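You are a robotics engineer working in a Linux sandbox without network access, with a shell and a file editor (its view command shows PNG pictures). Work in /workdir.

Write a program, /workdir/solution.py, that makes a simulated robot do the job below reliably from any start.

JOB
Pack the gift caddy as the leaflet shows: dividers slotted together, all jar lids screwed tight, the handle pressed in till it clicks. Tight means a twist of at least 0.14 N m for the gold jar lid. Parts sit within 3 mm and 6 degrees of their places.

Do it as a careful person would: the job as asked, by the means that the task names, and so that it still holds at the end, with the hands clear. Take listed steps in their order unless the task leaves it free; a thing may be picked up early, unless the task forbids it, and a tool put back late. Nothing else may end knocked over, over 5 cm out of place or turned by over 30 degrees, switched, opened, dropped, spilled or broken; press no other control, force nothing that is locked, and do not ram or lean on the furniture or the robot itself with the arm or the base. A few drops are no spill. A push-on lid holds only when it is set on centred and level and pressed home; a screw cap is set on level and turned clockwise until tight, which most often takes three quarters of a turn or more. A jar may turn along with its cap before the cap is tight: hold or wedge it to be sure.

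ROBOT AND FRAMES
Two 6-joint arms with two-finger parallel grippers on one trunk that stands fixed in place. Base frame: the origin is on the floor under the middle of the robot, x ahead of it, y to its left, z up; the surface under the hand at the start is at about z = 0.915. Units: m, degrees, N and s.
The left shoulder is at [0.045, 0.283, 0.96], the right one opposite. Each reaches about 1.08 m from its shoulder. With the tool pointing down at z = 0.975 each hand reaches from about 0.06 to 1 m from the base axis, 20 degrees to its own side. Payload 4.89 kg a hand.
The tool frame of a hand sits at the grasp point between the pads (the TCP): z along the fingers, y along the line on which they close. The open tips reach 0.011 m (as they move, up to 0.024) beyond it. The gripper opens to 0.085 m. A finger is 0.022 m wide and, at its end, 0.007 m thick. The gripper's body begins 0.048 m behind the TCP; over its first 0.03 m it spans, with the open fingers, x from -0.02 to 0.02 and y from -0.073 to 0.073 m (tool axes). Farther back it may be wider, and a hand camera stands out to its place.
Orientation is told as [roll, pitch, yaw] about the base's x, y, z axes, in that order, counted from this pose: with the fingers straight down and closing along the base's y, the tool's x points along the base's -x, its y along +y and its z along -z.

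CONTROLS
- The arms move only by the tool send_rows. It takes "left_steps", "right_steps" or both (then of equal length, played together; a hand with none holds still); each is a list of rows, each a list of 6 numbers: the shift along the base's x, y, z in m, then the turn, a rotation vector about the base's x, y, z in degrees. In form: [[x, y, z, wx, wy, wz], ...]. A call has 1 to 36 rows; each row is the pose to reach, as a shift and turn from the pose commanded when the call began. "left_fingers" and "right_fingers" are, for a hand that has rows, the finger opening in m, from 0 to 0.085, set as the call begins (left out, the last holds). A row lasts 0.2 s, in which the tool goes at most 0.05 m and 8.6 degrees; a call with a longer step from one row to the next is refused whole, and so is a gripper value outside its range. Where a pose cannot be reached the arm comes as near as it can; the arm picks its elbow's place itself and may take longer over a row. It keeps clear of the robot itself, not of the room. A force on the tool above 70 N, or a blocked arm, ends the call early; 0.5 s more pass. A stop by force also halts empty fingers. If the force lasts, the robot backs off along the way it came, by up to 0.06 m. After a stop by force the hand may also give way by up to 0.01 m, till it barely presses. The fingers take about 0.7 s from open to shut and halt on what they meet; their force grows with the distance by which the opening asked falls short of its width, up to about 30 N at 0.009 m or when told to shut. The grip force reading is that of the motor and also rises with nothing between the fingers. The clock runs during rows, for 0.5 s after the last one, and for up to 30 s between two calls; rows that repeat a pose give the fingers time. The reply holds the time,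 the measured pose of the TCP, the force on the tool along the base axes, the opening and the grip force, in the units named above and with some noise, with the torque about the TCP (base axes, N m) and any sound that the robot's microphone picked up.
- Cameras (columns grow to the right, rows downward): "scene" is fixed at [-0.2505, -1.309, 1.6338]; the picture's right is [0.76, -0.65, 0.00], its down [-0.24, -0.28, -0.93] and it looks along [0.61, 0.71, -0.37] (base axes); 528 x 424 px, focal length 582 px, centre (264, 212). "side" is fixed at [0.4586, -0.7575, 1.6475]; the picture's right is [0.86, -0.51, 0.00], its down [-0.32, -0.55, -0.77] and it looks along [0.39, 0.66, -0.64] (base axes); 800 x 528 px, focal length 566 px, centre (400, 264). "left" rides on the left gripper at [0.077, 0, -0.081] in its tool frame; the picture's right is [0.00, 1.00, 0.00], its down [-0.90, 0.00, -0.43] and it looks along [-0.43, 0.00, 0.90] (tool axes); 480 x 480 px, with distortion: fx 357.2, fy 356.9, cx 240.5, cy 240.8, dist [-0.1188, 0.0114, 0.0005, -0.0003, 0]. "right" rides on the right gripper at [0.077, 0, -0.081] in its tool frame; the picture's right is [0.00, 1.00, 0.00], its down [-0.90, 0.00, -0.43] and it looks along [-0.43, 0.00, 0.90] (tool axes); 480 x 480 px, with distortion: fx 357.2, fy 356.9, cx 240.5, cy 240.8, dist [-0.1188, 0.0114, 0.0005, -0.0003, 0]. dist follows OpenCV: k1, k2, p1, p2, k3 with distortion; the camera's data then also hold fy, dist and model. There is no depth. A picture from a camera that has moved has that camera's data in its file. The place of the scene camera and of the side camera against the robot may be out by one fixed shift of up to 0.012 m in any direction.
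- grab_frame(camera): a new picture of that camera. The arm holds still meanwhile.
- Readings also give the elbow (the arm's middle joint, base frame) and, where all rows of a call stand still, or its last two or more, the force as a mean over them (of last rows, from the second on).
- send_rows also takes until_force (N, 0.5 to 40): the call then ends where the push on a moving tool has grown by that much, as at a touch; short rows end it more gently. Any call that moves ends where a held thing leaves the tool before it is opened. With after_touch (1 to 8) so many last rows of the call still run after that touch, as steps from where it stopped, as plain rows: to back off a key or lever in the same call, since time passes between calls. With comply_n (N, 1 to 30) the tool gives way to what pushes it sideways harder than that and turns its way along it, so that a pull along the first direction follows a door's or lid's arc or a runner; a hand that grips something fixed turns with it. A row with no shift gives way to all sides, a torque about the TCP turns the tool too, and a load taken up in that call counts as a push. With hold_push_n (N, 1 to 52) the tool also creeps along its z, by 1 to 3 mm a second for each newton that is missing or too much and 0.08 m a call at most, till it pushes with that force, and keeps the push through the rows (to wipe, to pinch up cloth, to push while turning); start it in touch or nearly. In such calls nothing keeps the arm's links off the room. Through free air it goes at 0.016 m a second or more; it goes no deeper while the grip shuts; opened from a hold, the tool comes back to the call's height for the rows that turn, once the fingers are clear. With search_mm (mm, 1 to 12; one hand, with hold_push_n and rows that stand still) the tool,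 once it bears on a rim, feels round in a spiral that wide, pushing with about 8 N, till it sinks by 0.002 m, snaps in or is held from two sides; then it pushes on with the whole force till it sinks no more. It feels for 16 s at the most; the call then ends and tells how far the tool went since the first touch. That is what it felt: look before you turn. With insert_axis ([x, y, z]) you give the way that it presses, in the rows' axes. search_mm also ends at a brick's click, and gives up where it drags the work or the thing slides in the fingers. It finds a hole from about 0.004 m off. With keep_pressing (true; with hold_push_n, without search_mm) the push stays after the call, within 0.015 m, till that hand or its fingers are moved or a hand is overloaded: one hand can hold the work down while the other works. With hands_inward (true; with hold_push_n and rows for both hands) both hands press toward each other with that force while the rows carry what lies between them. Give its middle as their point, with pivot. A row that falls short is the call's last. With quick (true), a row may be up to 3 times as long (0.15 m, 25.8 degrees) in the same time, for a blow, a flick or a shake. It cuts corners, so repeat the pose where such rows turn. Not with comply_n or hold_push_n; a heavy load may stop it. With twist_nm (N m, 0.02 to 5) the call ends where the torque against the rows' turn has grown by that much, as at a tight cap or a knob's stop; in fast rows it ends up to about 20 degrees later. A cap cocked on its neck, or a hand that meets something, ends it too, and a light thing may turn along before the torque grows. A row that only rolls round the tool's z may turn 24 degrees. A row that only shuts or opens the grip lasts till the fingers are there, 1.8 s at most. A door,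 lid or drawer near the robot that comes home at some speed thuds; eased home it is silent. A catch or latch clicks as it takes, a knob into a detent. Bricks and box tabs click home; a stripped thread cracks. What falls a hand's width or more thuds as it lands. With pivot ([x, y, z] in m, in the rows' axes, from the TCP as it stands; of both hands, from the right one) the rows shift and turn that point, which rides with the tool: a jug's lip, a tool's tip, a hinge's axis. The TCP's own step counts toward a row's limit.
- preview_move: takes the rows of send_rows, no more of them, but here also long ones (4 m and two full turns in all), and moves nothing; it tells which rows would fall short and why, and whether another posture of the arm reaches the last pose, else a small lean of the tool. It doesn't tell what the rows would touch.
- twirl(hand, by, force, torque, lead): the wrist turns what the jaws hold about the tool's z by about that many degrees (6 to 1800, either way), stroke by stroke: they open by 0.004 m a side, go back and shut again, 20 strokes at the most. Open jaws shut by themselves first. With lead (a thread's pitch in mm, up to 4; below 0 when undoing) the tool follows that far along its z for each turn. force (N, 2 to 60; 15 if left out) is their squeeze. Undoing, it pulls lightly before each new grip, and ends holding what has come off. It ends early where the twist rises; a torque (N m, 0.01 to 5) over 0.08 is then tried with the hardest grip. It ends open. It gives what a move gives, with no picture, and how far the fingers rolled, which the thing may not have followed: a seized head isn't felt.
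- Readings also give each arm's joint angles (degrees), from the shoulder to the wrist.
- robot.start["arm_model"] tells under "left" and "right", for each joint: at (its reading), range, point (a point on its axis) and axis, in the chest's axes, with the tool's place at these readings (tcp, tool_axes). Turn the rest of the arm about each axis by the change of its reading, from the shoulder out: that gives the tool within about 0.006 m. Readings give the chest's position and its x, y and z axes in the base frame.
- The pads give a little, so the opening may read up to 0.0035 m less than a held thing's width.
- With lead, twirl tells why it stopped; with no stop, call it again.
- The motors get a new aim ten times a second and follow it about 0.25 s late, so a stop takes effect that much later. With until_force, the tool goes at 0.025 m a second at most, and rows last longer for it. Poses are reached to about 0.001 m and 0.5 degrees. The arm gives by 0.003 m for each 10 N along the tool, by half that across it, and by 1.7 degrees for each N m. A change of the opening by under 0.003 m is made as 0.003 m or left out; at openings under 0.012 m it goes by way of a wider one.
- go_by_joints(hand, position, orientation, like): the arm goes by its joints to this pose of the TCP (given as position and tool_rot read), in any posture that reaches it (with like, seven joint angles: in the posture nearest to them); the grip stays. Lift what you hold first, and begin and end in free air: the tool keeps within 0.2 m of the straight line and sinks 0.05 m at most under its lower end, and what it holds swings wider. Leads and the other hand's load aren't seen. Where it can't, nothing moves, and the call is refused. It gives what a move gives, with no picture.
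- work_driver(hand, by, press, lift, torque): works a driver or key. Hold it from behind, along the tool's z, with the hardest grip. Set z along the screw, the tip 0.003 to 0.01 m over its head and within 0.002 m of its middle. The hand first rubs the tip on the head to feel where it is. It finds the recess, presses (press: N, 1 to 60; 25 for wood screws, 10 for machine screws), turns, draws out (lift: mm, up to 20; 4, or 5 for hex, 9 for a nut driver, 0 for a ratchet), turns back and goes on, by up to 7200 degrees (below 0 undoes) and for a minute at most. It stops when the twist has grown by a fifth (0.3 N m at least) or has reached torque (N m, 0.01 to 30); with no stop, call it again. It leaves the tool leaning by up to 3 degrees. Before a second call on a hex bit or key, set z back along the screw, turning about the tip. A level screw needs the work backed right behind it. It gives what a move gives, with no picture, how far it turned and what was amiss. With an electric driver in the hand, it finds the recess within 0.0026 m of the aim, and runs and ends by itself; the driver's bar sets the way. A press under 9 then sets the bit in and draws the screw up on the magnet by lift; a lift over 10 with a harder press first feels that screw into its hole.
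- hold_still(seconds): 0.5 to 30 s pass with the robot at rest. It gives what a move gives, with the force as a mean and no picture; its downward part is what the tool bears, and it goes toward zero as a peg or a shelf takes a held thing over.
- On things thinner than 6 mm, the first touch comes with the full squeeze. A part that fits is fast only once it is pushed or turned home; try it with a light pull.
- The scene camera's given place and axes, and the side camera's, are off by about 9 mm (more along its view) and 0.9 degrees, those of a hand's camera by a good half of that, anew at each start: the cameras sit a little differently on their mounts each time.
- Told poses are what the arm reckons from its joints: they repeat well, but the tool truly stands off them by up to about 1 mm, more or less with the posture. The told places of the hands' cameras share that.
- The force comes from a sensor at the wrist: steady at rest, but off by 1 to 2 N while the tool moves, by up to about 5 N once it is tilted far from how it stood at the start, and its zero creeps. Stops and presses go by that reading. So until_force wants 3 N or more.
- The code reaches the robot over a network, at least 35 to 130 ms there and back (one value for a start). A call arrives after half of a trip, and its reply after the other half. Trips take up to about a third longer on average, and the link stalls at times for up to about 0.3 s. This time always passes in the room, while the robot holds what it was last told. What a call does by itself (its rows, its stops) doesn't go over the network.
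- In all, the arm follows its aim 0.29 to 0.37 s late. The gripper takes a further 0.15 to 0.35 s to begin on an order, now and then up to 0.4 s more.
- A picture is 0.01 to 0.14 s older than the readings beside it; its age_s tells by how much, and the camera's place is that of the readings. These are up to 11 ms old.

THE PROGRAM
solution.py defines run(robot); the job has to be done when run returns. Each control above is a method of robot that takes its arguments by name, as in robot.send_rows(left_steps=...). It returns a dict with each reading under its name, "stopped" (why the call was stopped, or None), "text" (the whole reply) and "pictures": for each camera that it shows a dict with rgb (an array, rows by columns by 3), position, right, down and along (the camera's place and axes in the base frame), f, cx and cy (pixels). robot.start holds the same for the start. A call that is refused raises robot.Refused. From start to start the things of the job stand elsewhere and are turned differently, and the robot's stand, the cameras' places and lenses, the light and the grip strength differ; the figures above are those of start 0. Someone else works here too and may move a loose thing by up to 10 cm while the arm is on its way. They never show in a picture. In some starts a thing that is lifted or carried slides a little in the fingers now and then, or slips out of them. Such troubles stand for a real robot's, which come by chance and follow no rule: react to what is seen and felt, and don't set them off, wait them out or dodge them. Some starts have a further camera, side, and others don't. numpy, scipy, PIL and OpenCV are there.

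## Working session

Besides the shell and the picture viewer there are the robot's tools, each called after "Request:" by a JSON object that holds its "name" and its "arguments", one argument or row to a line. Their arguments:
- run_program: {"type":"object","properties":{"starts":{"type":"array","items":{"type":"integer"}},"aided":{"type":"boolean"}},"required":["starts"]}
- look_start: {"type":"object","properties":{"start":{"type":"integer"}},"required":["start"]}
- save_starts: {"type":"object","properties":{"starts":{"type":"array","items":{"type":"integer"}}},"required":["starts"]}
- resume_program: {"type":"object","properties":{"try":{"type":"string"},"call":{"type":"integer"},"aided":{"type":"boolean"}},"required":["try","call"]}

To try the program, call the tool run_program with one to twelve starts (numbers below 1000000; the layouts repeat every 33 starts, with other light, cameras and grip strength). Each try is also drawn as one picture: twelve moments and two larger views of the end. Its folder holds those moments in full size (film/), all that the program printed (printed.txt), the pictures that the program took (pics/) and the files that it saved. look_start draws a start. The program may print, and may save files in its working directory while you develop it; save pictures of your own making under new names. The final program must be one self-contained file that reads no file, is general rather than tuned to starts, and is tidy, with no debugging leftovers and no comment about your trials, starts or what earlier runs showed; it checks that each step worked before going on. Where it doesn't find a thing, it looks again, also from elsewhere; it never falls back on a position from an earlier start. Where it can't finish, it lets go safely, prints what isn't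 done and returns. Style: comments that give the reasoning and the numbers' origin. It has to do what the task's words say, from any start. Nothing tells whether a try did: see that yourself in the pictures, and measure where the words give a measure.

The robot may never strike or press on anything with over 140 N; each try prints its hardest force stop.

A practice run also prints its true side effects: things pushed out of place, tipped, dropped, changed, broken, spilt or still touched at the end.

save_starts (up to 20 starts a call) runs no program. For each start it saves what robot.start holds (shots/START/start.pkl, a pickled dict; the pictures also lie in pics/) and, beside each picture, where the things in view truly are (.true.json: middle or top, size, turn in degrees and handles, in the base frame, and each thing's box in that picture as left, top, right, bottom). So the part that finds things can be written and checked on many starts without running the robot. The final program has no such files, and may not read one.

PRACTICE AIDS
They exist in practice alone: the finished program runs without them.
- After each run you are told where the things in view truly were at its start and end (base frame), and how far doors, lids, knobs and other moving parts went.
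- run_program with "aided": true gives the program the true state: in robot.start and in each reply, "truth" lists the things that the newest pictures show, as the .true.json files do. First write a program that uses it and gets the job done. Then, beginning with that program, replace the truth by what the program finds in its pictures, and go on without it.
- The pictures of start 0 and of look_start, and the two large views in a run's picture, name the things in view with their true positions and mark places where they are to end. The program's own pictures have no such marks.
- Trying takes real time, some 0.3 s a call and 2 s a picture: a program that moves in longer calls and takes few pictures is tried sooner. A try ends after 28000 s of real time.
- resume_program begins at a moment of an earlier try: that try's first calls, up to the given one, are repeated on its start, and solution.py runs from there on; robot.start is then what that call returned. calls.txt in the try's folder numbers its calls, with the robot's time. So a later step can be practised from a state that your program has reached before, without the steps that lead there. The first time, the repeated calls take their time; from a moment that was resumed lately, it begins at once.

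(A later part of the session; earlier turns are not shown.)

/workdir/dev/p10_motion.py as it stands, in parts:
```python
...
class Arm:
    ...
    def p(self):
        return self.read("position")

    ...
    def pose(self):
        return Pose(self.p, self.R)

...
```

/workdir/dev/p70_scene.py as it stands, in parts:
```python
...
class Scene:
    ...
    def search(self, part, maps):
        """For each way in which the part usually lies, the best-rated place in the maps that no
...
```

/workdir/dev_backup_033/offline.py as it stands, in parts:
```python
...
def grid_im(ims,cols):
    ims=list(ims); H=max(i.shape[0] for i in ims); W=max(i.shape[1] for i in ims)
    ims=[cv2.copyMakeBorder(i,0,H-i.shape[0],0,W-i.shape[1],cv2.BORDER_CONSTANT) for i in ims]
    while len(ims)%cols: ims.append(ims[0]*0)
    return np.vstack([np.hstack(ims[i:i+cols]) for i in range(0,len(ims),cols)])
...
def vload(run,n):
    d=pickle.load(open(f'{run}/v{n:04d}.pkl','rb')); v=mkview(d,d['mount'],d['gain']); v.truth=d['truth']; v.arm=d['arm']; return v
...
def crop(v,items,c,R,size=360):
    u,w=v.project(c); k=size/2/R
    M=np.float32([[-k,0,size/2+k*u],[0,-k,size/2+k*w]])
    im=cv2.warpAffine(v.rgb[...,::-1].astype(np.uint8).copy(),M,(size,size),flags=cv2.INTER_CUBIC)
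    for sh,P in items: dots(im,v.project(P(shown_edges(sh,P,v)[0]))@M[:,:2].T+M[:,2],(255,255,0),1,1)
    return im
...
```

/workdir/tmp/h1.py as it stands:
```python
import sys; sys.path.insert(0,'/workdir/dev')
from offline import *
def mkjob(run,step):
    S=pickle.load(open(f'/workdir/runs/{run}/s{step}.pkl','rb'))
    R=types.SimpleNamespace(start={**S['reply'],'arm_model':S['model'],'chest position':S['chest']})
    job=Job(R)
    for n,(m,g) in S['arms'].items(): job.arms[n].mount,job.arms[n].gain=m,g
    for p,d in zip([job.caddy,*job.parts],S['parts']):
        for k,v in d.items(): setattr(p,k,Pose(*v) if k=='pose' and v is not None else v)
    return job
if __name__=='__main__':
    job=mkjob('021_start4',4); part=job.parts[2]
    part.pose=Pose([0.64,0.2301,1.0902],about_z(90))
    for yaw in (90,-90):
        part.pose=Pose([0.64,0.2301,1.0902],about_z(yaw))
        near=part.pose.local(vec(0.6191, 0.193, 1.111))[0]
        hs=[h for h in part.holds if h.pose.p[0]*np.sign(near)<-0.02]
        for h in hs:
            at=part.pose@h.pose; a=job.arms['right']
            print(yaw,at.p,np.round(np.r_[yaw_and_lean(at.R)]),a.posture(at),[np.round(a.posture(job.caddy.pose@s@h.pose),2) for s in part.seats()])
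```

Request:
{"name": "run_program", "arguments": {
  "starts": [138,139,140,141,142,143]
}}

```text
start 138: the program ran to its end; ended at 1374 s after 594 calls; force stops 0; side effects: none; picture: runs/034_start138/film.png
truly, at the start (base frame, m): pine gift caddy middle [0.796, 0.184, 0.983], turned -87.0 degrees; long card divider middle [0.873, 0.533, 0.945], turned -89.0 degrees; short card divider middle [0.812, 0.602, 0.945], turned -89.0 degrees; short card divider middle [0.757, 0.601, 0.945], turned -89.0 degrees; short card divider middle [0.702, 0.6, 0.945], turned -89.0 degrees; strawberry jam jar middle [0.825, -0.292, 0.957], turned -93.0 degrees; apricot jam jar middle [0.833, -0.152, 0.957], turned -93.0 degrees; blueberry jam jar middle [0.821, -0.362, 0.957], turned -93.0 degrees; mint jelly jar middle [0.829, -0.222, 0.957], turned -93.0 degrees; maple syrup bottle middle [0.907, -0.191, 0.97], turned -93.0 degrees; blue tea tin middle [0.742, 0.456, 0.962], turned -89.0 degrees; teal cocoa tin middle [0.818, 0.457, 0.962], turned -89.0 degrees; honey bottle middle [0.908, -0.404, 0.97], turned 161.0 degrees; gold jar lid middle [0.762, -0.148, 0.93], turned -93.0 degrees; gold jar lid middle [0.758, -0.218, 0.93], turned -93.0 degrees; gold jar lid middle [0.753, -0.288, 0.93], turned -93.0 degrees
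truly, at the end (base frame, m): pine gift caddy middle [0.586, 0.031, 0.983], turned 90.0 degrees; long card divider middle [0.586, 0.031, 0.944], turned 90.0 degrees; short card divider middle [0.586, 0.032, 0.944], turned 180.0 degrees; short card divider middle [0.586, 0.092, 0.944], turned 180.0 degrees; short card divider middle [0.586, -0.028, 0.944], turned 180.0 degrees; strawberry jam jar middle [0.616, -0.059, 0.956], turned -64.0 degrees; apricot jam jar middle [0.616, 0.0, 0.956], turned -77.0 degrees; blueberry jam jar middle [0.617, 0.061, 0.956], turned -41.0 degrees; mint jelly jar middle [0.618, 0.121, 0.956], turned -123.0 degrees; maple syrup bottle middle [0.555, -0.058, 0.969], turned -114.0 degrees; blue tea tin middle [0.555, 0.001, 0.961], turned 180.0 degrees; teal cocoa tin middle [0.557, 0.062, 0.961], turned -90.0 degrees; honey bottle middle [0.556, 0.122, 0.969], turned -151.0 degrees; gold jar lid middle [0.618, 0.121, 0.986], turned 79.0 degrees; gold jar lid middle [0.616, -0.059, 0.986], turned -2.0 degrees; gold jar lid middle [0.616, 0.0, 0.986], turned 68.0 degrees
The caddy is packed.

start 139: the program ran to its end; ended at 1438 s after 618 calls; force stops 0; side effects: none; picture: runs/034_start139/film.png
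truly, at the start (base frame, m): pine gift caddy middle [0.753, 0.081, 0.983], turned 82.0 degrees; long card divider middle [0.881, 0.493, 0.945], turned -82.0 degrees; short card divider middle [0.811, 0.553, 0.945], turned -82.0 degrees; short card divider middle [0.757, 0.545, 0.945], turned -82.0 degrees; short card divider middle [0.703, 0.537, 0.945], turned -82.0 degrees; strawberry jam jar middle [0.846, -0.357, 0.957], turned -86.0 degrees; apricot jam jar middle [0.837, -0.218, 0.957], turned -86.0 degrees; blueberry jam jar middle [0.851, -0.427, 0.957], turned -86.0 degrees; mint jelly jar middle [0.841, -0.288, 0.957], turned -86.0 degrees; maple syrup bottle middle [0.915, -0.248, 0.97], turned -86.0 degrees; blue tea tin middle [0.761, 0.399, 0.962], turned -82.0 degrees; teal cocoa tin middle [0.836, 0.41, 0.962], turned -82.0 degrees; honey bottle middle [0.921, -0.427, 0.97], turned -119.0 degrees; gold jar lid middle [0.765, -0.222, 0.93], turned -86.0 degrees; gold jar lid middle [0.77, -0.292, 0.93], turned -86.0 degrees; gold jar lid middle [0.774, -0.362, 0.93], turned -86.0 degrees
truly, at the end (base frame, m): pine gift caddy middle [0.587, 0.031, 0.983], turned 90.0 degrees; long card divider middle [0.587, 0.031, 0.944], turned 90.0 degrees; short card divider middle [0.587, 0.091, 0.944], turned -180.0 degrees; short card divider middle [0.587, 0.031, 0.944], turned -180.0 degrees; short card divider middle [0.587, -0.029, 0.944], turned 180.0 degrees; strawberry jam jar middle [0.619, -0.06, 0.956], turned -52.0 degrees; apricot jam jar middle [0.617, 0.001, 0.956], turned -68.0 degrees; blueberry jam jar middle [0.617, 0.061, 0.956], turned -44.0 degrees; mint jelly jar middle [0.617, 0.121, 0.956], turned -115.0 degrees; maple syrup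 bottle middle [0.557, -0.058, 0.969], turned -97.0 degrees; blue tea tin middle [0.556, 0.001, 0.961], turned 180.0 degrees; teal cocoa tin middle [0.557, 0.061, 0.961], turned -90.0 degrees; honey bottle middle [0.556, 0.123, 0.969], turned -70.0 degrees; gold jar lid middle [0.617, 0.001, 0.986], turned 17.0 degrees; gold jar lid middle [0.617, 0.061, 0.986], turned 80.0 degrees; gold jar lid middle [0.617, 0.121, 0.986], turned 110.0 degrees
The caddy is packed.

start 140: the program ran to its end; ended at 1508 s after 645 calls; force stops 0; side effects: none; picture: runs/034_start140/film.png
truly, at the start (base frame, m): pine gift caddy middle [0.756, 0.091, 0.983], turned -176.0 degrees; long card divider middle [0.877, 0.422, 0.945], turned -85.0 degrees; short card divider middle [0.812, 0.487, 0.945], turned -85.0 degrees; short card divider middle [0.757, 0.483, 0.945], turned -85.0 degrees; short card divider middle [0.702, 0.478, 0.945], turned -85.0 degrees; strawberry jam jar middle [0.847, -0.399, 0.957], turned -81.0 degrees; apricot jam jar middle [0.824, -0.261, 0.957], turned -81.0 degrees; blueberry jam jar middle [0.858, -0.468, 0.957], turned -81.0 degrees; mint jelly jar middle [0.836, -0.33, 0.957], turned -81.0 degrees; maple syrup bottle middle [0.905, -0.283, 0.97], turned -81.0 degrees; blue tea tin middle [0.752, 0.337, 0.962], turned -85.0 degrees; teal cocoa tin middle [0.827, 0.343, 0.962], turned -85.0 degrees; honey bottle middle [0.928, -0.421, 0.97], turned -81.0 degrees; gold jar lid middle [0.753, -0.272, 0.93], turned -81.0 degrees; gold jar lid middle [0.765, -0.341, 0.93], turned -81.0 degrees; gold jar lid middle [0.776, -0.41, 0.93], turned -81.0 degrees
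truly, at the end (base frame, m): pine gift caddy middle [0.586, 0.03, 0.983], turned 90.0 degrees; long card divider middle [0.586, 0.03, 0.944], turned 90.0 degrees; short card divider middle [0.586, 0.031, 0.944], turned -180.0 degrees; short card divider middle [0.586, 0.091, 0.944], turned 180.0 degrees; short card divider middle [0.586, -0.03, 0.944], turned -180.0 degrees; strawberry jam jar middle [0.616, -0.06, 0.956], turned -38.0 degrees; apricot jam jar middle [0.614, 0.001, 0.956], turned -51.0 degrees; blueberry jam jar middle [0.617, 0.061, 0.956], turned -43.0 degrees; mint jelly jar middle [0.616, 0.121, 0.956], turned -112.0 degrees; maple syrup bottle middle [0.555, -0.058, 0.969], turned -91.0 degrees; blue tea tin middle [0.556, 0.0, 0.961], turned -180.0 degrees; teal cocoa tin middle [0.556, 0.06, 0.961], turned -90.0 degrees; honey bottle middle [0.554, 0.121, 0.969], turned -32.0 degrees; gold jar lid middle [0.616, -0.06, 0.986], turned 82.0 degrees; gold jar lid middle [0.614, 0.001, 0.986], turned 77.0 degrees; gold jar lid middle [0.617, 0.061, 0.986], turned 64.0 degrees
The caddy is packed.

start 141: the program ran to its end; ended at 1799 s after 770 calls; force stops 0; side effects: none; picture: runs/034_start141/film.png
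truly, at the start (base frame, m): pine gift caddy middle [0.759, 0.107, 0.983], turned 13.0 degrees; long card divider middle [0.91, 0.488, 0.945], turned -89.0 degrees; short card divider middle [0.848, 0.556, 0.945], turned -89.0 degrees; short card divider middle [0.793, 0.555, 0.945], turned -89.0 degrees; short card divider middle [0.738, 0.554, 0.945], turned -89.0 degrees; strawberry jam jar middle [0.824, -0.34, 0.957], turned -89.0 degrees; apricot jam jar middle [0.82, -0.2, 0.957], turned -89.0 degrees; blueberry jam jar middle [0.876, -0.447, 0.957], turned 98.0 degrees; mint jelly jar middle [0.822, -0.27, 0.957], turned -89.0 degrees; maple syrup bottle middle [0.897, -0.233, 0.97], turned -89.0 degrees; blue tea tin middle [0.779, 0.41, 0.962], turned -89.0 degrees; teal cocoa tin middle [0.855, 0.412, 0.962], turned -89.0 degrees; honey bottle middle [0.901, -0.373, 0.97], turned -89.0 degrees; gold jar lid middle [0.749, -0.202, 0.93], turned -89.0 degrees; gold jar lid middle [0.75, -0.272, 0.93], turned -89.0 degrees; gold jar lid middle [0.752, -0.342, 0.93], turned -89.0 degrees
truly, at the end (base frame, m): pine gift caddy middle [0.586, 0.03, 0.983], turned 90.0 degrees; long card divider middle [0.586, 0.03, 0.944], turned -90.0 degrees; short card divider middle [0.587, 0.03, 0.944], turned -180.0 degrees; short card divider middle [0.587, 0.09, 0.944], turned -180.0 degrees; short card divider middle [0.586, -0.03, 0.944], turned -180.0 degrees; strawberry jam jar middle [0.617, -0.06, 0.956], turned -57.0 degrees; apricot jam jar middle [0.617, 0.0, 0.956], turned -166.0 degrees; blueberry jam jar middle [0.617, 0.06, 0.956], turned 137.0 degrees; mint jelly jar middle [0.615, 0.12, 0.956], turned -117.0 degrees; maple syrup bottle middle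 [0.555, -0.06, 0.969], turned -98.0 degrees; blue tea tin middle [0.556, -0.001, 0.961], turned -180.0 degrees; teal cocoa tin middle [0.556, 0.06, 0.961], turned -90.0 degrees; honey bottle middle [0.556, 0.121, 0.969], turned -43.0 degrees; gold jar lid middle [0.617, 0.0, 0.986], turned 32.0 degrees; gold jar lid middle [0.617, -0.06, 0.986], turned 6.0 degrees; gold jar lid middle [0.617, 0.06, 0.986], turned 46.0 degrees
The caddy is packed.

start 142: the program ran to its end; ended at 1474 s after 642 calls; force stops 0; side effects: none; picture: runs/034_start142/film.png
truly, at the start (base frame, m): pine gift caddy middle [0.742, 0.074, 0.983], turned 83.0 degrees; long card divider middle [0.896, 0.483, 0.945], turned -94.0 degrees; short card divider middle [0.841, 0.557, 0.945], turned -94.0 degrees; short card divider middle [0.786, 0.56, 0.945], turned -94.0 degrees; short card divider middle [0.731, 0.564, 0.945], turned -94.0 degrees; strawberry jam jar middle [0.836, -0.315, 0.957], turned -91.0 degrees; apricot jam jar middle [0.839, -0.175, 0.957], turned -91.0 degrees; blueberry jam jar middle [0.905, -0.473, 0.939], turned -179.0 degrees; mint jelly jar middle [0.838, -0.245, 0.957], turned -91.0 degrees; maple syrup bottle middle [0.914, -0.212, 0.97], turned -91.0 degrees; blue tea tin middle [0.76, 0.417, 0.962], turned -94.0 degrees; teal cocoa tin middle [0.835, 0.412, 0.962], turned -94.0 degrees; honey bottle middle [0.929, -0.352, 0.97], turned 3.0 degrees; gold jar lid middle [0.767, -0.174, 0.93], turned -91.0 degrees; gold jar lid middle [0.766, -0.243, 0.93], turned -91.0 degrees; gold jar lid middle [0.764, -0.313, 0.93], turned -91.0 degrees
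truly, at the end (base frame, m): pine gift caddy middle [0.586, 0.031, 0.983], turned 90.0 degrees; long card divider middle [0.586, 0.031, 0.944], turned 90.0 degrees; short card divider middle [0.586, 0.091, 0.944], turned -180.0 degrees; short card divider middle [0.586, 0.031, 0.944], turned 180.0 degrees; short card divider middle [0.586, -0.029, 0.944], turned 180.0 degrees; strawberry jam jar middle [0.616, -0.059, 0.956], turned -64.0 degrees; apricot jam jar middle [0.615, 0.001, 0.956], turned -134.0 degrees; blueberry jam jar middle [0.616, 0.062, 0.956], turned -6.0 degrees; mint jelly jar middle [0.616, 0.122, 0.956], turned -119.0 degrees; maple syrup bottle middle [0.555, -0.06, 0.969], turned -105.0 degrees; blue tea tin middle [0.556, 0.002, 0.961], turned 180.0 degrees; teal cocoa tin middle [0.554, 0.061, 0.961], turned -90.0 degrees; honey bottle middle [0.556, 0.122, 0.969], turned 43.0 degrees; gold jar lid middle [0.616, 0.062, 0.986], turned 34.0 degrees; gold jar lid middle [0.616, -0.059, 0.986], turned 3.0 degrees; gold jar lid middle [0.615, 0.001, 0.986], turned 43.0 degrees
The caddy is packed.

start 143: the program ran to its end; ended at 1621 s after 683 calls; force stops 0; side effects: none; picture: runs/034_start143/film.png
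truly, at the start (base frame, m): pine gift caddy middle [0.773, 0.247, 0.983], turned 15.0 degrees; long card divider middle [0.887, 0.609, 0.945], turned -79.0 degrees; short card divider middle [0.814, 0.666, 0.945], turned -79.0 degrees; short card divider middle [0.76, 0.655, 0.945], turned -79.0 degrees; short card divider middle [0.706, 0.644, 0.945], turned -79.0 degrees; strawberry jam jar middle [0.832, -0.26, 0.957], turned -90.0 degrees; apricot jam jar middle [0.832, -0.12, 0.957], turned -90.0 degrees; blueberry jam jar middle [0.822, -0.348, 0.957], turned 174.0 degrees; mint jelly jar middle [0.832, -0.19, 0.957], turned -90.0 degrees; maple syrup bottle middle [0.908, -0.155, 0.97], turned -90.0 degrees; blue tea tin middle [0.772, 0.509, 0.962], turned -79.0 degrees; teal cocoa tin middle [0.847, 0.524, 0.962], turned -79.0 degrees; honey bottle middle [0.913, -0.311, 0.97], turned 47.0 degrees; gold jar lid middle [0.76, -0.12, 0.93], turned -90.0 degrees; gold jar lid middle [0.76, -0.19, 0.93], turned -90.0 degrees; gold jar lid middle [0.76, -0.26, 0.93], turned -90.0 degrees
truly, at the end (base frame, m): pine gift caddy middle [0.587, 0.03, 0.983], turned 90.0 degrees; long card divider middle [0.587, 0.03, 0.944], turned 90.0 degrees; short card divider middle [0.587, 0.03, 0.944], turned 180.0 degrees; short card divider middle [0.588, 0.09, 0.944], turned -180.0 degrees; short card divider middle [0.587, -0.03, 0.944], turned 180.0 degrees; strawberry jam jar middle [0.618, -0.06, 0.956], turned -64.0 degrees; apricot jam jar middle [0.618, 0.001, 0.956], turned -70.0 degrees; blueberry jam jar middle [0.618, 0.06, 0.956], turned -144.0 degrees; mint jelly jar middle [0.619, 0.12, 0.956], turned -141.0 degrees; maple syrup bottle middle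 [0.556, -0.06, 0.969], turned -110.0 degrees; blue tea tin middle [0.557, 0.0, 0.961], turned 180.0 degrees; teal cocoa tin middle [0.558, 0.06, 0.961], turned -90.0 degrees; honey bottle middle [0.557, 0.121, 0.969], turned 85.0 degrees; gold jar lid middle [0.618, 0.001, 0.986], turned 14.0 degrees; gold jar lid middle [0.618, 0.06, 0.986], turned 36.0 degrees; gold jar lid middle [0.618, -0.06, 0.986], turned 5.0 degrees
The caddy is packed.
```

```bash
cd /workdir && cat tmp/top.py; ls runs/034_start138/film runs/034_start138/pics | head -40; ls tmp | grep -i -e leaf -e sheet; ls runs | head -20
```

```text
from h1 import *
import glob
ims=[]
for run in sys.argv[1:]:
    fs=sorted(glob.glob(f'/workdir/runs/{run}/v*.pkl'))[10:22]
    V=[vload(f'/workdir/runs/{run}',int(f[-8:-4])) for f in fs]
    xs=np.arange(1.2,0.38,-.002); ys=np.arange(0.8,-.62,-.002); X,Y=np.meshgrid(xs,ys,indexing='ij'); G=np.dstack([X,Y,X*0+COUNTER])
    best=np.full(X.shape,9.); im=np.zeros((*X.shape,3),np.uint8)
    for v in V:
        px=v.project(G); d=np.linalg.norm(G-v.p,axis=-1); ok=(v.sample(v.clear,px)>.99)&(d<best)
        im[ok]=v.sample(v.rgb,px)[ok][:,::-1]; best[ok]=d[ok]
    for x in np.arange(.4,1.2,.1):
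        for y in np.arange(-.6,.8,.1): cv2.circle(im,(int((0.8-y)/.002),int((1.2-x)/.002)),2,(255,0,0) if abs(y)<.01 or abs(x-.9)<.01 else (255,255,0),-1)
    ims.append(im)
cv2.imwrite('a.png',grid_im(ims,2))
runs/034_start138/film:
00_0s.png
01_44s.png
02_107s.png
03_156s.png
04_229s.png
05_328s.png
06_454s.png
07_628s.png
08_868s.png
09_1015s.png
10_1189s.png
11_1374s.png

runs/034_start138/pics:
000_left.json
000_left.png
000_right.json
000_right.png
000_scene.json
000_scene.png
000_side.json
000_side.png
002_left.json
002_left.png
005_left.json
005_left.png
007_left.json
007_left.png
009_left.json
009_left.png
012_left.json
012_left.png
015_right.json
015_right.png
017_right.json
017_right.png
020_right.json
020_right.png
022_right.json
003_start10
004_start0
005_start0
005_start10
006_start13
006_start15
006_start17
006_start18
006_start19
006_start29
006_start31
006_start5
007_start5
008_start0
009_start0
010_start0
011_start0
012_start0
013_start0
014_start0
```

View /workdir/runs/034_start142/film.png

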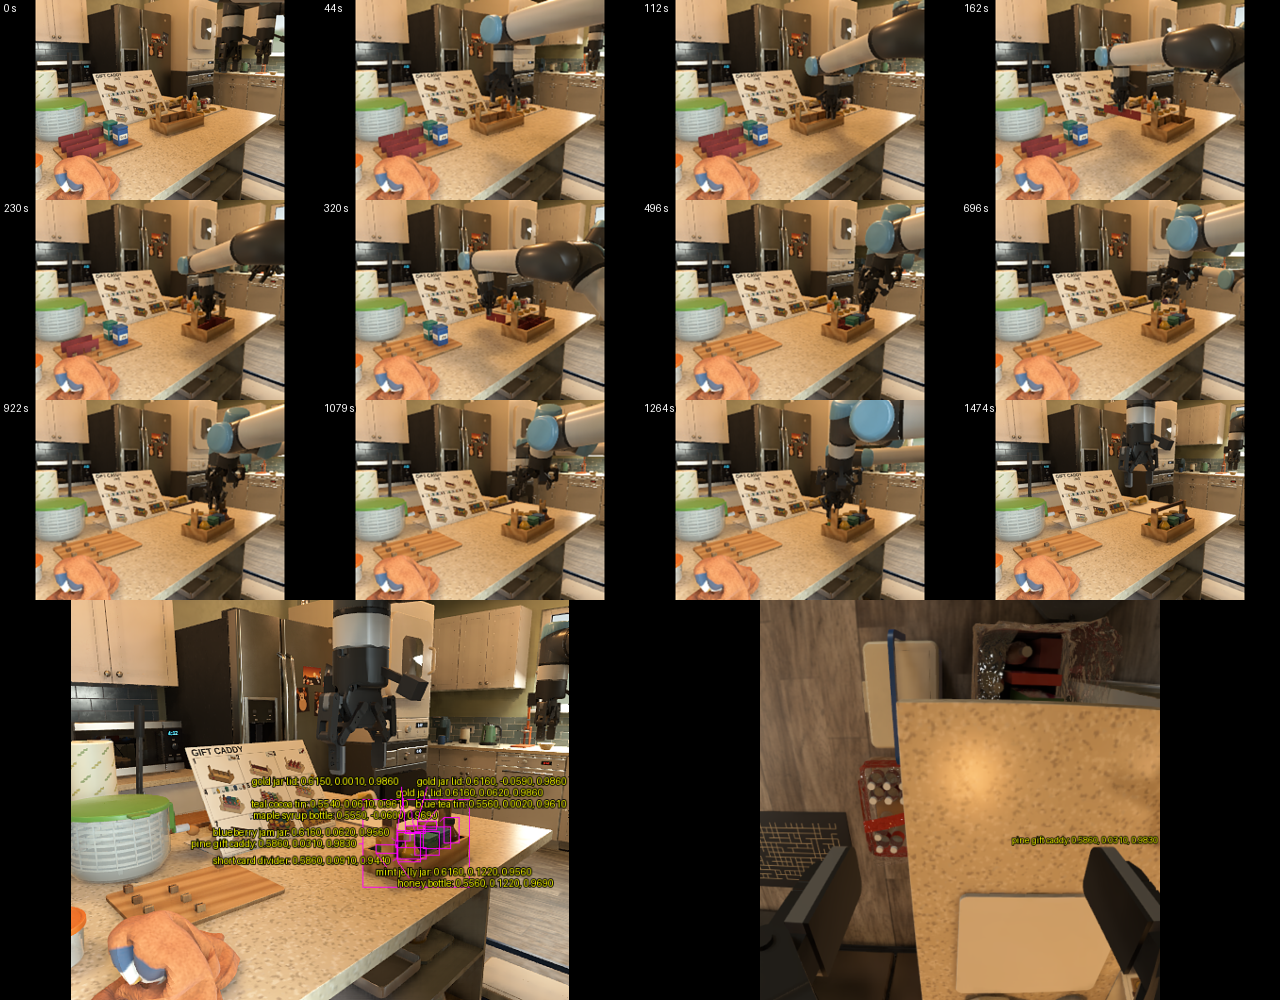

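```bash
cd /workdir && ls runs/003_start10 runs/004_start0 | head -40; ls runs/003_start10/pics runs/004_start0/pics | head -70 | tr '\n' ' '; ls tmp/*.png pics | head -40 | tr '\n' ' '
```

```text
runs/003_start10:
pics

runs/004_start0:
calls.txt
film
film.png
pics
printed.txt
solution.py
v_cad0.pkl
v_cad1.pkl
v_cad2.pkl
v_cad3.pkl
v_div0.pkl
v_div1.pkl
v_div2.pkl
v_div3.pkl
v_leaf0.pkl
v_leaf00.pkl
v_leaf01.pkl
v_leaf10.pkl
v_leaf11.pkl
v_leaf20.pkl
v_leaf21.pkl
v_tray0.pkl
v_tray1.pkl
v_tray2.pkl
v_tray3.pkl
runs/003_start10/pics: 000_left.json 000_left.png 000_right.json 000_right.png 000_scene.json 000_scene.png 000_side.json 000_side.png  runs/004_start0/pics: 000_left.json 000_left.png 000_right.json 000_right.png 000_scene.json 000_scene.png 000_side.json 000_side.png 003_left.json 003_left.png 006_left.json 006_left.png 008_left.json 008_left.png 010_left.json 010_left.png 013_left.json 013_left.png 015_left.json 015_left.png 017_left.json 017_left.png 021_left.json 021_left.png 024_left.json 024_left.png 026_left.json 026_left.png 029_left.json 029_left.png 033_left.json 033_left.png 035_left.json 035_left.png 037_left.json 037_left.png 040_left.json 040_left.png 042_right.json 042_right.png 044_right.json 044_right.png 047_right.json 047_right.png 049_right.json 049_right.png tmp/a.png tmp/b.png tmp/c.png tmp/side0.png tmp/side1.png tmp/side2.png tmp/side3.png tmp/side4.png tmp/side5.png  pics: 
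```

```bash
cd /workdir && python - <<'E'
from PIL import Image
fs=['006','008','010','013','015','017']
o=Image.new('RGB',(1440,960))
for k,f in enumerate(fs): o.paste(Image.open(f'runs/004_start0/pics/{f}_left.png').convert('RGB'),(480*(k%3),480*(k//3)))
o.save('tmp/a.png')
E
```

```text
(no output)
```

View /workdir/tmp/a.png

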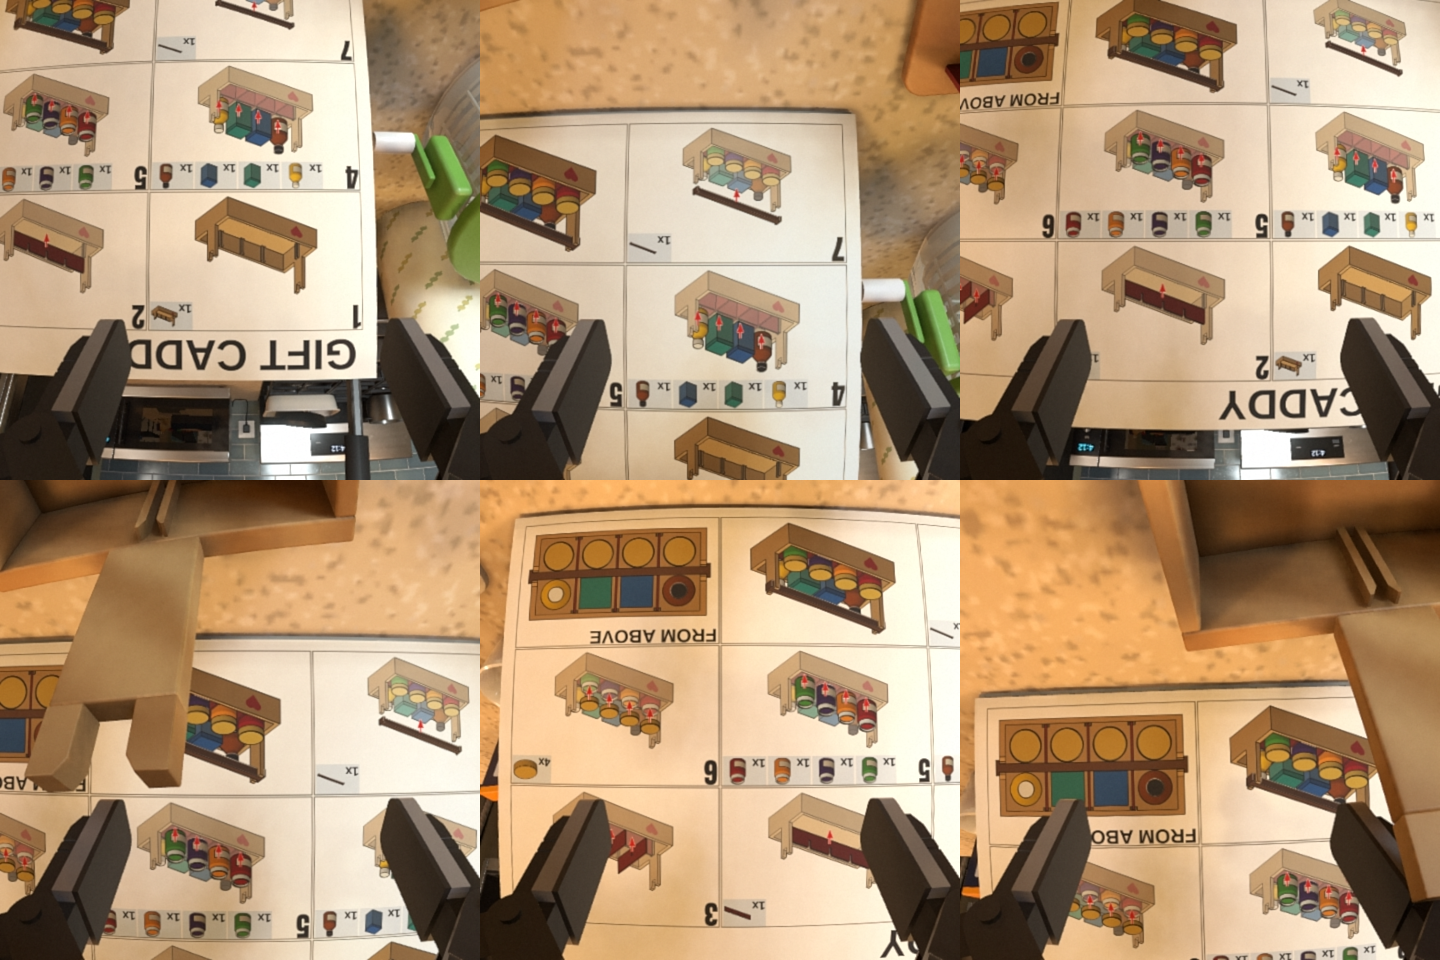

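```bash
cd /workdir/tmp && cat h1.py | head -40; cat ../dev/offline.py | head -69; cat sv.py; ls ../runs/033_start131/v*.pkl | head -30 | tr '\n' ' '
```

```text
import sys; sys.path.insert(0,'/workdir/dev')
from offline import *
def mkjob(run,step):
    S=pickle.load(open(f'/workdir/runs/{run}/s{step}.pkl','rb'))
    R=types.SimpleNamespace(start={**S['reply'],'arm_model':S['model'],'chest position':S['chest']})
    job=Job(R)
    for n,(m,g) in S['arms'].items(): job.arms[n].mount,job.arms[n].gain=m,g
    for p,d in zip([job.caddy,*job.parts],S['parts']):
        for k,v in d.items(): setattr(p,k,Pose(*v) if k=='pose' and v is not None else v)
    return job
if __name__=='__main__':
    job=mkjob('021_start4',4); part=job.parts[2]
    part.pose=Pose([0.64,0.2301,1.0902],about_z(90))
    for yaw in (90,-90):
        part.pose=Pose([0.64,0.2301,1.0902],about_z(yaw))
        near=part.pose.local(vec(0.6191, 0.193, 1.111))[0]
        hs=[h for h in part.holds if h.pose.p[0]*np.sign(near)<-0.02]
        for h in hs:
            at=part.pose@h.pose; a=job.arms['right']
            print(yaw,at.p,np.round(np.r_[yaw_and_lean(at.R)]),a.posture(at),[np.round(a.posture(job.caddy.pose@s@h.pose),2) for s in part.seats()])
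import pickle,glob,os,sys,time,types
src=''.join(open(f).read() for f in sorted(glob.glob('/workdir/dev/p[0-9]*.py')))
exec(compile(src,'parts','exec'))
def say(*w): pass
def note(*w): pass
np.set_printoptions(precision=4,suppress=True,linewidth=170)
def load(run): return pickle.load(open(run+'/data.pkl','rb'))
def mkview(d,mount=None,gain=np.ones(3)):
    arm=types.SimpleNamespace(p=d['p'],R=d['R'],width=d['width'],gain=gain,mount=np.zeros(6) if mount is None else mount)
    return View(d['shot'],arm)
def mounts(run):
    f=run+'/mounts.pkl'
    if not os.path.exists(f):
        S=load(run)['shots']
        pickle.dump({h:solve_mount([mkview(S[f'{h[0]}cal{i}']) for i in range(5)])[0] for h in('left','right')},open(f,'wb'))
    return pickle.load(open(f,'rb'))
def views(run):
    D=load(run); M=mounts(run)
    G={h:counter_gain([mkview(D['shots'][f'{h[0]}cal{i}'],M[h]) for i in range(5)]) for h in M}
    return {k:mkview(d,M[d['arm']],G[d['arm']]) for k,d in D['shots'].items()},D['truth']
def bgr(v,sc=1): return cv2.resize(np.ascontiguousarray(v.rgb[...,::-1].astype(np.uint8)),None,fx=sc,fy=sc,interpolation=cv2.INTER_CUBIC)
def dots(im,px,col,sc=1,r=1):
    for u,w in np.reshape(px,(-1,2)):
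        if abs(u)<5000 and abs(w)<5000: cv2.circle(im,(int((u+.5)*sc*16-8),int((w+.5)*sc*16-8)),int(r*16),col,-1,cv2.LINE_AA,4)
def grid_im(ims,cols):
    ims=list(ims); H=max(i.shape[0] for i in ims); W=max(i.shape[1] for i in ims)
    ims=[cv2.copyMakeBorder(i,0,H-i.shape[0],0,W-i.shape[1],cv2.BORDER_CONSTANT) for i in ims]
    while len(ims)%cols: ims.append(ims[0]*0)
    return np.vstack([np.hstack(ims[i:i+cols]) for i in range(0,len(ims),cols)])
def ortho(v,o,ex,ey,xr,yr,s=5,step=10):
    """rectify onto plane o+a*ex+b*ey, ranges in mm, b upward"""
    a=np.arange(xr[0],xr[1],1/s); b=np.arange(yr[1],yr[0],-1/s); A,B=np.meshgrid(a,b)
    P=o+A[...,None]/1000*np.array(ex)+B[...,None]/1000*np.array(ey)
    px=v.project(P).astype(np.float32)
    im=cv2.remap(v.rgb.astype(np.float32),px,None,cv2.INTER_CUBIC)[...,::-1].clip(0,255).astype(np.uint8).copy()
    for x in range(int(np.ceil(xr[0]/step))*step,int(xr[1]),step):
        for y in range(int(np.ceil(yr[0]/step))*step,int(yr[1]),step):
            cv2.circle(im,(int(round((x-xr[0])*s)),int(round((yr[1]-y)*s))),1,(255,255,0),-1)
        cv2.putText(im,str(x),(int((x-xr[0])*s)-8,im.shape[0]-3),0,.35,(255,255,255),1)
    for y in range(int(np.ceil(yr[0]/step))*step,int(yr[1]),step): cv2.putText(im,str(y),(0,int((yr[1]-y)*s)+3),0,.35,(255,255,255),1)
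    return im
def vload(run,n):
    d=pickle.load(open(f'{run}/v{n:04d}.pkl','rb')); v=mkview(d,d['mount'],d['gain']); v.truth=d['truth']; v.arm=d['arm']; return v
def rot(im): return np.ascontiguousarray(im[::-1,::-1])
def overlay(v,items,sc=1.5):
    im=bgr(v,sc)
    for sh,P in items: dots(im,v.project(P(shown_edges(sh,P,v)[0])),(0,255,255),sc,.8)
    return rot(im)
def crop(v,items,c,R,size=360):
    u,w=v.project(c); k=size/2/R
    M=np.float32([[-k,0,size/2+k*u],[0,-k,size/2+k*w]])
    im=cv2.warpAffine(v.rgb[...,::-1].astype(np.uint8).copy(),M,(size,size),flags=cv2.INTER_CUBIC)
    for sh,P in items: dots(im,v.project(P(shown_edges(sh,P,v)[0]))@M[:,:2].T+M[:,2],(255,255,0),1,1)
    return im
KEY={'lid':'lid','cocoa':'cocoa','tea':'tea t','long':'long','short':'short'}
def truth_of(part,truth):
    k=part.name.split()[0]; return [t for t in truth if KEY.get(k,k) in t['name']]
def true_pose(part,t):
    R=about_z(t['yaw']); mid=np.array([0,0,.033]) if part.shape is JAR else np.array([0,0,.068]) if part.shape is CADDY else part.shape.middle
    return Pose(np.array(t['centre'])-R@mid,R)
def scene():
    s=Scene.__new__(Scene); s.caddy,s.parts=caddy_part(),leaflet_parts(); return s
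def survey_views(run,ns=(12,14,16,18,20,22,34,36,38,40,42,44)):
    vs=[vload(run,n) for n in ns]; T={}
    import json
    s=int(run.split('start')[-1])
    for v in vs:
        for t in v.truth: T[t['name'],tuple(np.round(t['centre'],2))]=t
    return vs,list(T.values())
from h1 import *
import offline
def survey_test(run):
    R='/workdir/runs/'+run; ns=sorted(int(f[-8:-4]) for f in glob.glob(R+'/v*.pkl'))[10:22]
    ns=ns if run>'020' else (12,14,16,18,20,22,34,36,38,40,42,44)
    V=[vload(R,n) for n in ns]; job=mkjob(run,0); job.overview=lambda:V
    T=[t for v in V for t in v.truth]; out=[]; bad=[]
    def show(part,pose,r,tag=''):
        if pose is None or r<=part.enough: return bad.append((part.name,'none',round(r,2)))
        c=pose(part.shape.middle); ts=truth_of(part,T)
        out.append(round(float(r),2))
        if not ts: return
        t=min(ts,key=lambda t:np.linalg.norm(c[:2]-t['centre'][:2])); e=np.linalg.norm(c[:2]-t['centre'][:2])
        if part.shape is not CADDY and (e>.003 or abs(pose.tilt-t['tilt'])>4 or (part.period and abs(wrap(pose.yaw-t['yaw'],part.period))>3)) and not(part.shape is LID and e>.04): bad.append((part.name,round(e*1000,1),round(pose.tilt),t['tilt'],round(wrap(pose.yaw-t['yaw'],part.period or 360))))
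    offline.note=show; t=time.time(); job.survey(); print(run,round(time.time()-t),'s',out,bad,flush=True)
if __name__=='__main__':
    for run in sys.argv[1:]: survey_test(run)
../runs/033_start131/v0002.pkl ../runs/033_start131/v0004.pkl ../runs/033_start131/v0006.pkl ../runs/033_start131/v0008.pkl ../runs/033_start131/v0010.pkl ../runs/033_start131/v0012.pkl ../runs/033_start131/v0014.pkl ../runs/033_start131/v0016.pkl ../runs/033_start131/v0018.pkl ../runs/033_start131/v0020.pkl ../runs/033_start131/v0023.pkl ../runs/033_start131/v0025.pkl ../runs/033_start131/v0027.pkl ../runs/033_start131/v0029.pkl ../runs/033_start131/v0031.pkl ../runs/033_start131/v0033.pkl ../runs/033_start131/v0036.pkl ../runs/033_start131/v0038.pkl ../runs/033_start131/v0040.pkl ../runs/033_start131/v0042.pkl ../runs/033_start131/v0044.pkl ../runs/033_start131/v0046.pkl ../runs/033_start131/v0049.pkl ../runs/033_start131/v0062.pkl ../runs/033_start131/v0065.pkl ../runs/033_start131/v0072.pkl ../runs/033_start131/v0074.pkl ../runs/033_start131/v0076.pkl ../runs/033_start131/v0079.pkl ../runs/033_start131/v0087.pkl 
```

```bash
cd /workdir/tmp && cat > t1.py <<'E'
from h1 import *
run='033_start131'; job=mkjob(run,1)
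V=[vload('/workdir/runs/'+run,n) for n in (23,25,27,29,31,33)]
import glob
ns=[int(f[-8:-4]) for f in sorted(glob.glob(f'/workdir/runs/{run}/v*.pkl'))]
ims=[]
for part in job.parts[4:6]:
    for v in V[2:]:
        ims.append(crop(v,[],part.pose(part.shape.middle),55,300))
# in-hand views
import re
for l in open(f'/workdir/runs/{run}/log.txt'):
    if re.search('held (cocoa|tea) tin r=\S+ \[0',l):
        n=int(l.split()[0][1:]); p=np.array([float(x) for x in l.split('[')[1].split(']')[0].split()])
        if p[0]<.4: continue
        for m in [k for k in ns if k<=n][-2:]:
            ims.append(crop(vload('/workdir/runs/'+run,m),[],p+[0,0,.037],130 if m<n else 60,300))
cv2.imwrite('a.png',grid_im(ims,4))
E
python t1.py
```

```text
/workdir/tmp/t1.py:13: SyntaxWarning: invalid escape sequence '\S'
  if re.search('held (cocoa|tea) tin r=\S+ \[0',l):
```

View /workdir/tmp/a.png

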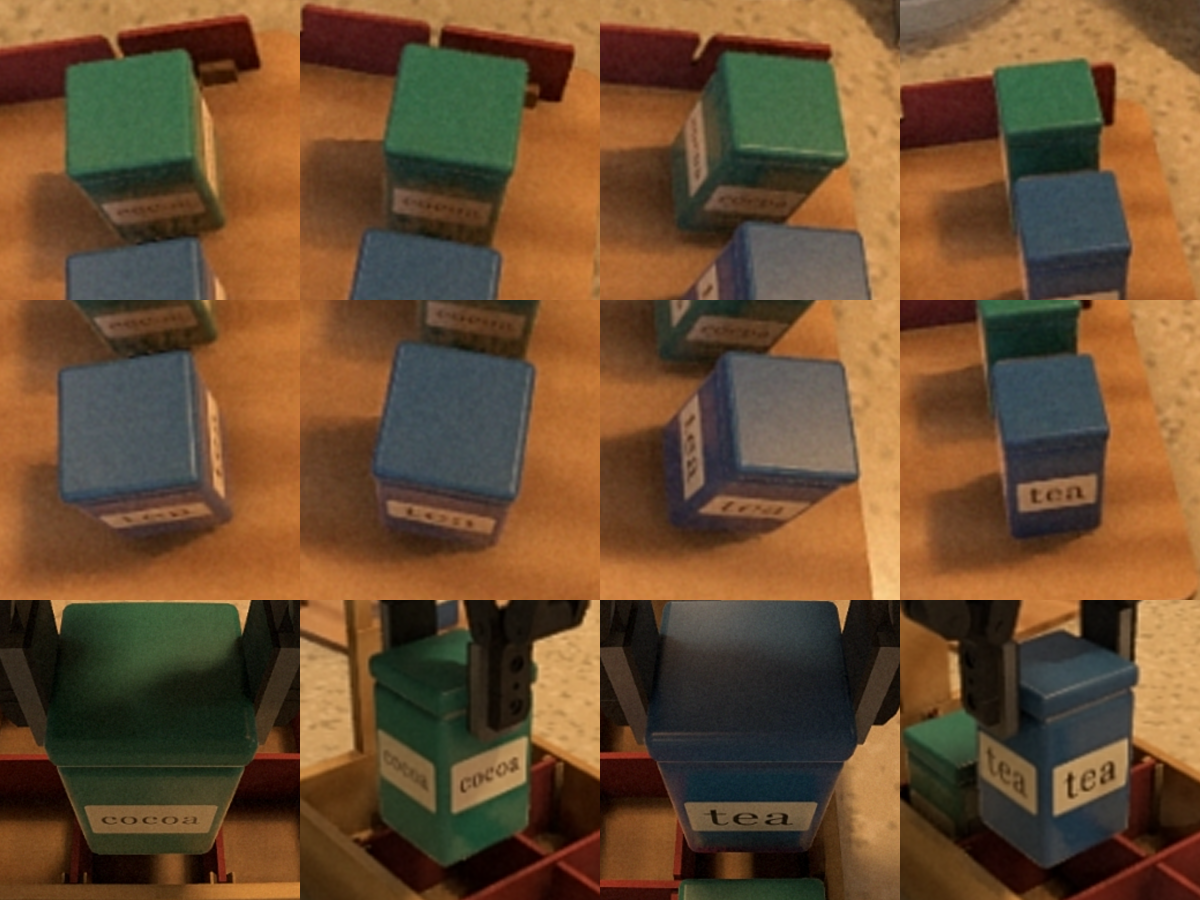

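```bash
cd /workdir/tmp && cat > t1.py <<'E'
from h1 import *
import glob,re
ims=[]
run='033_start134'
ns=[int(f[-8:-4]) for f in sorted(glob.glob(f'/workdir/runs/{run}/v*.pkl'))]
for l in open(f'/workdir/runs/{run}/log.txt'):
    if re.search(r'held (maple|honey|straw|apri|blue|mint).* r=\S+ \[0',l) and ' t' in l.split(']')[1]:
        n=int(l.split()[0][1:]); p=np.array([float(x) for x in l.split('[')[1].split(']')[0].split()])
        if p[0]<.4: continue
        for m in [k for k in ns if k<=n][-2:]:
            ims.append(crop(vload('/workdir/runs/'+run,m),[],p+[0,0,.037],130 if m<n else 60,280))
cv2.imwrite('a.png',grid_im(ims[:12],4))
E
python t1.py
```

```text
(no output)
```

View /workdir/tmp/a.png

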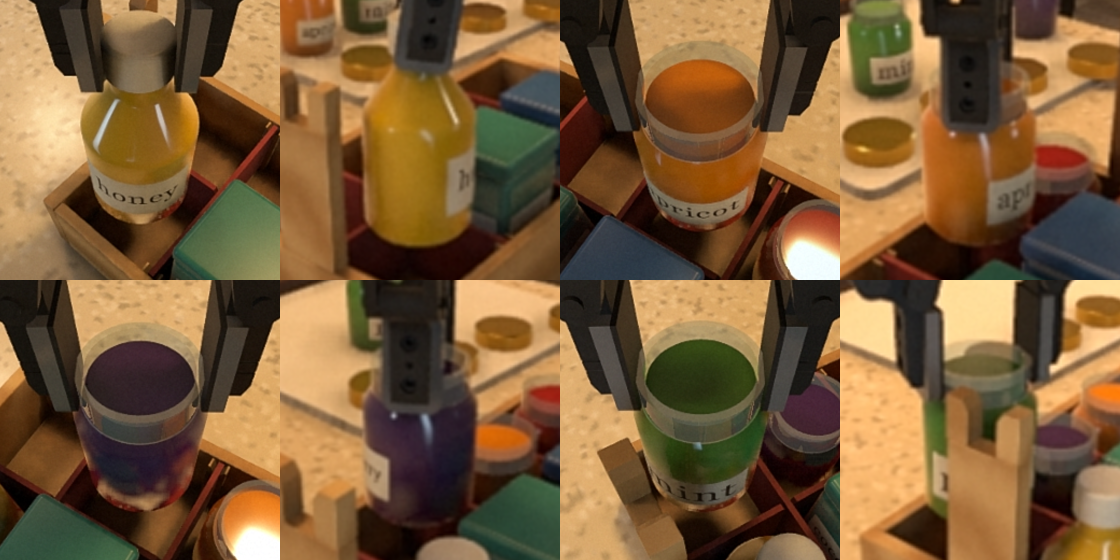

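```bash
cd /workdir
cmp solution.py tmp/final_034.py
```

```text
(no output)
```

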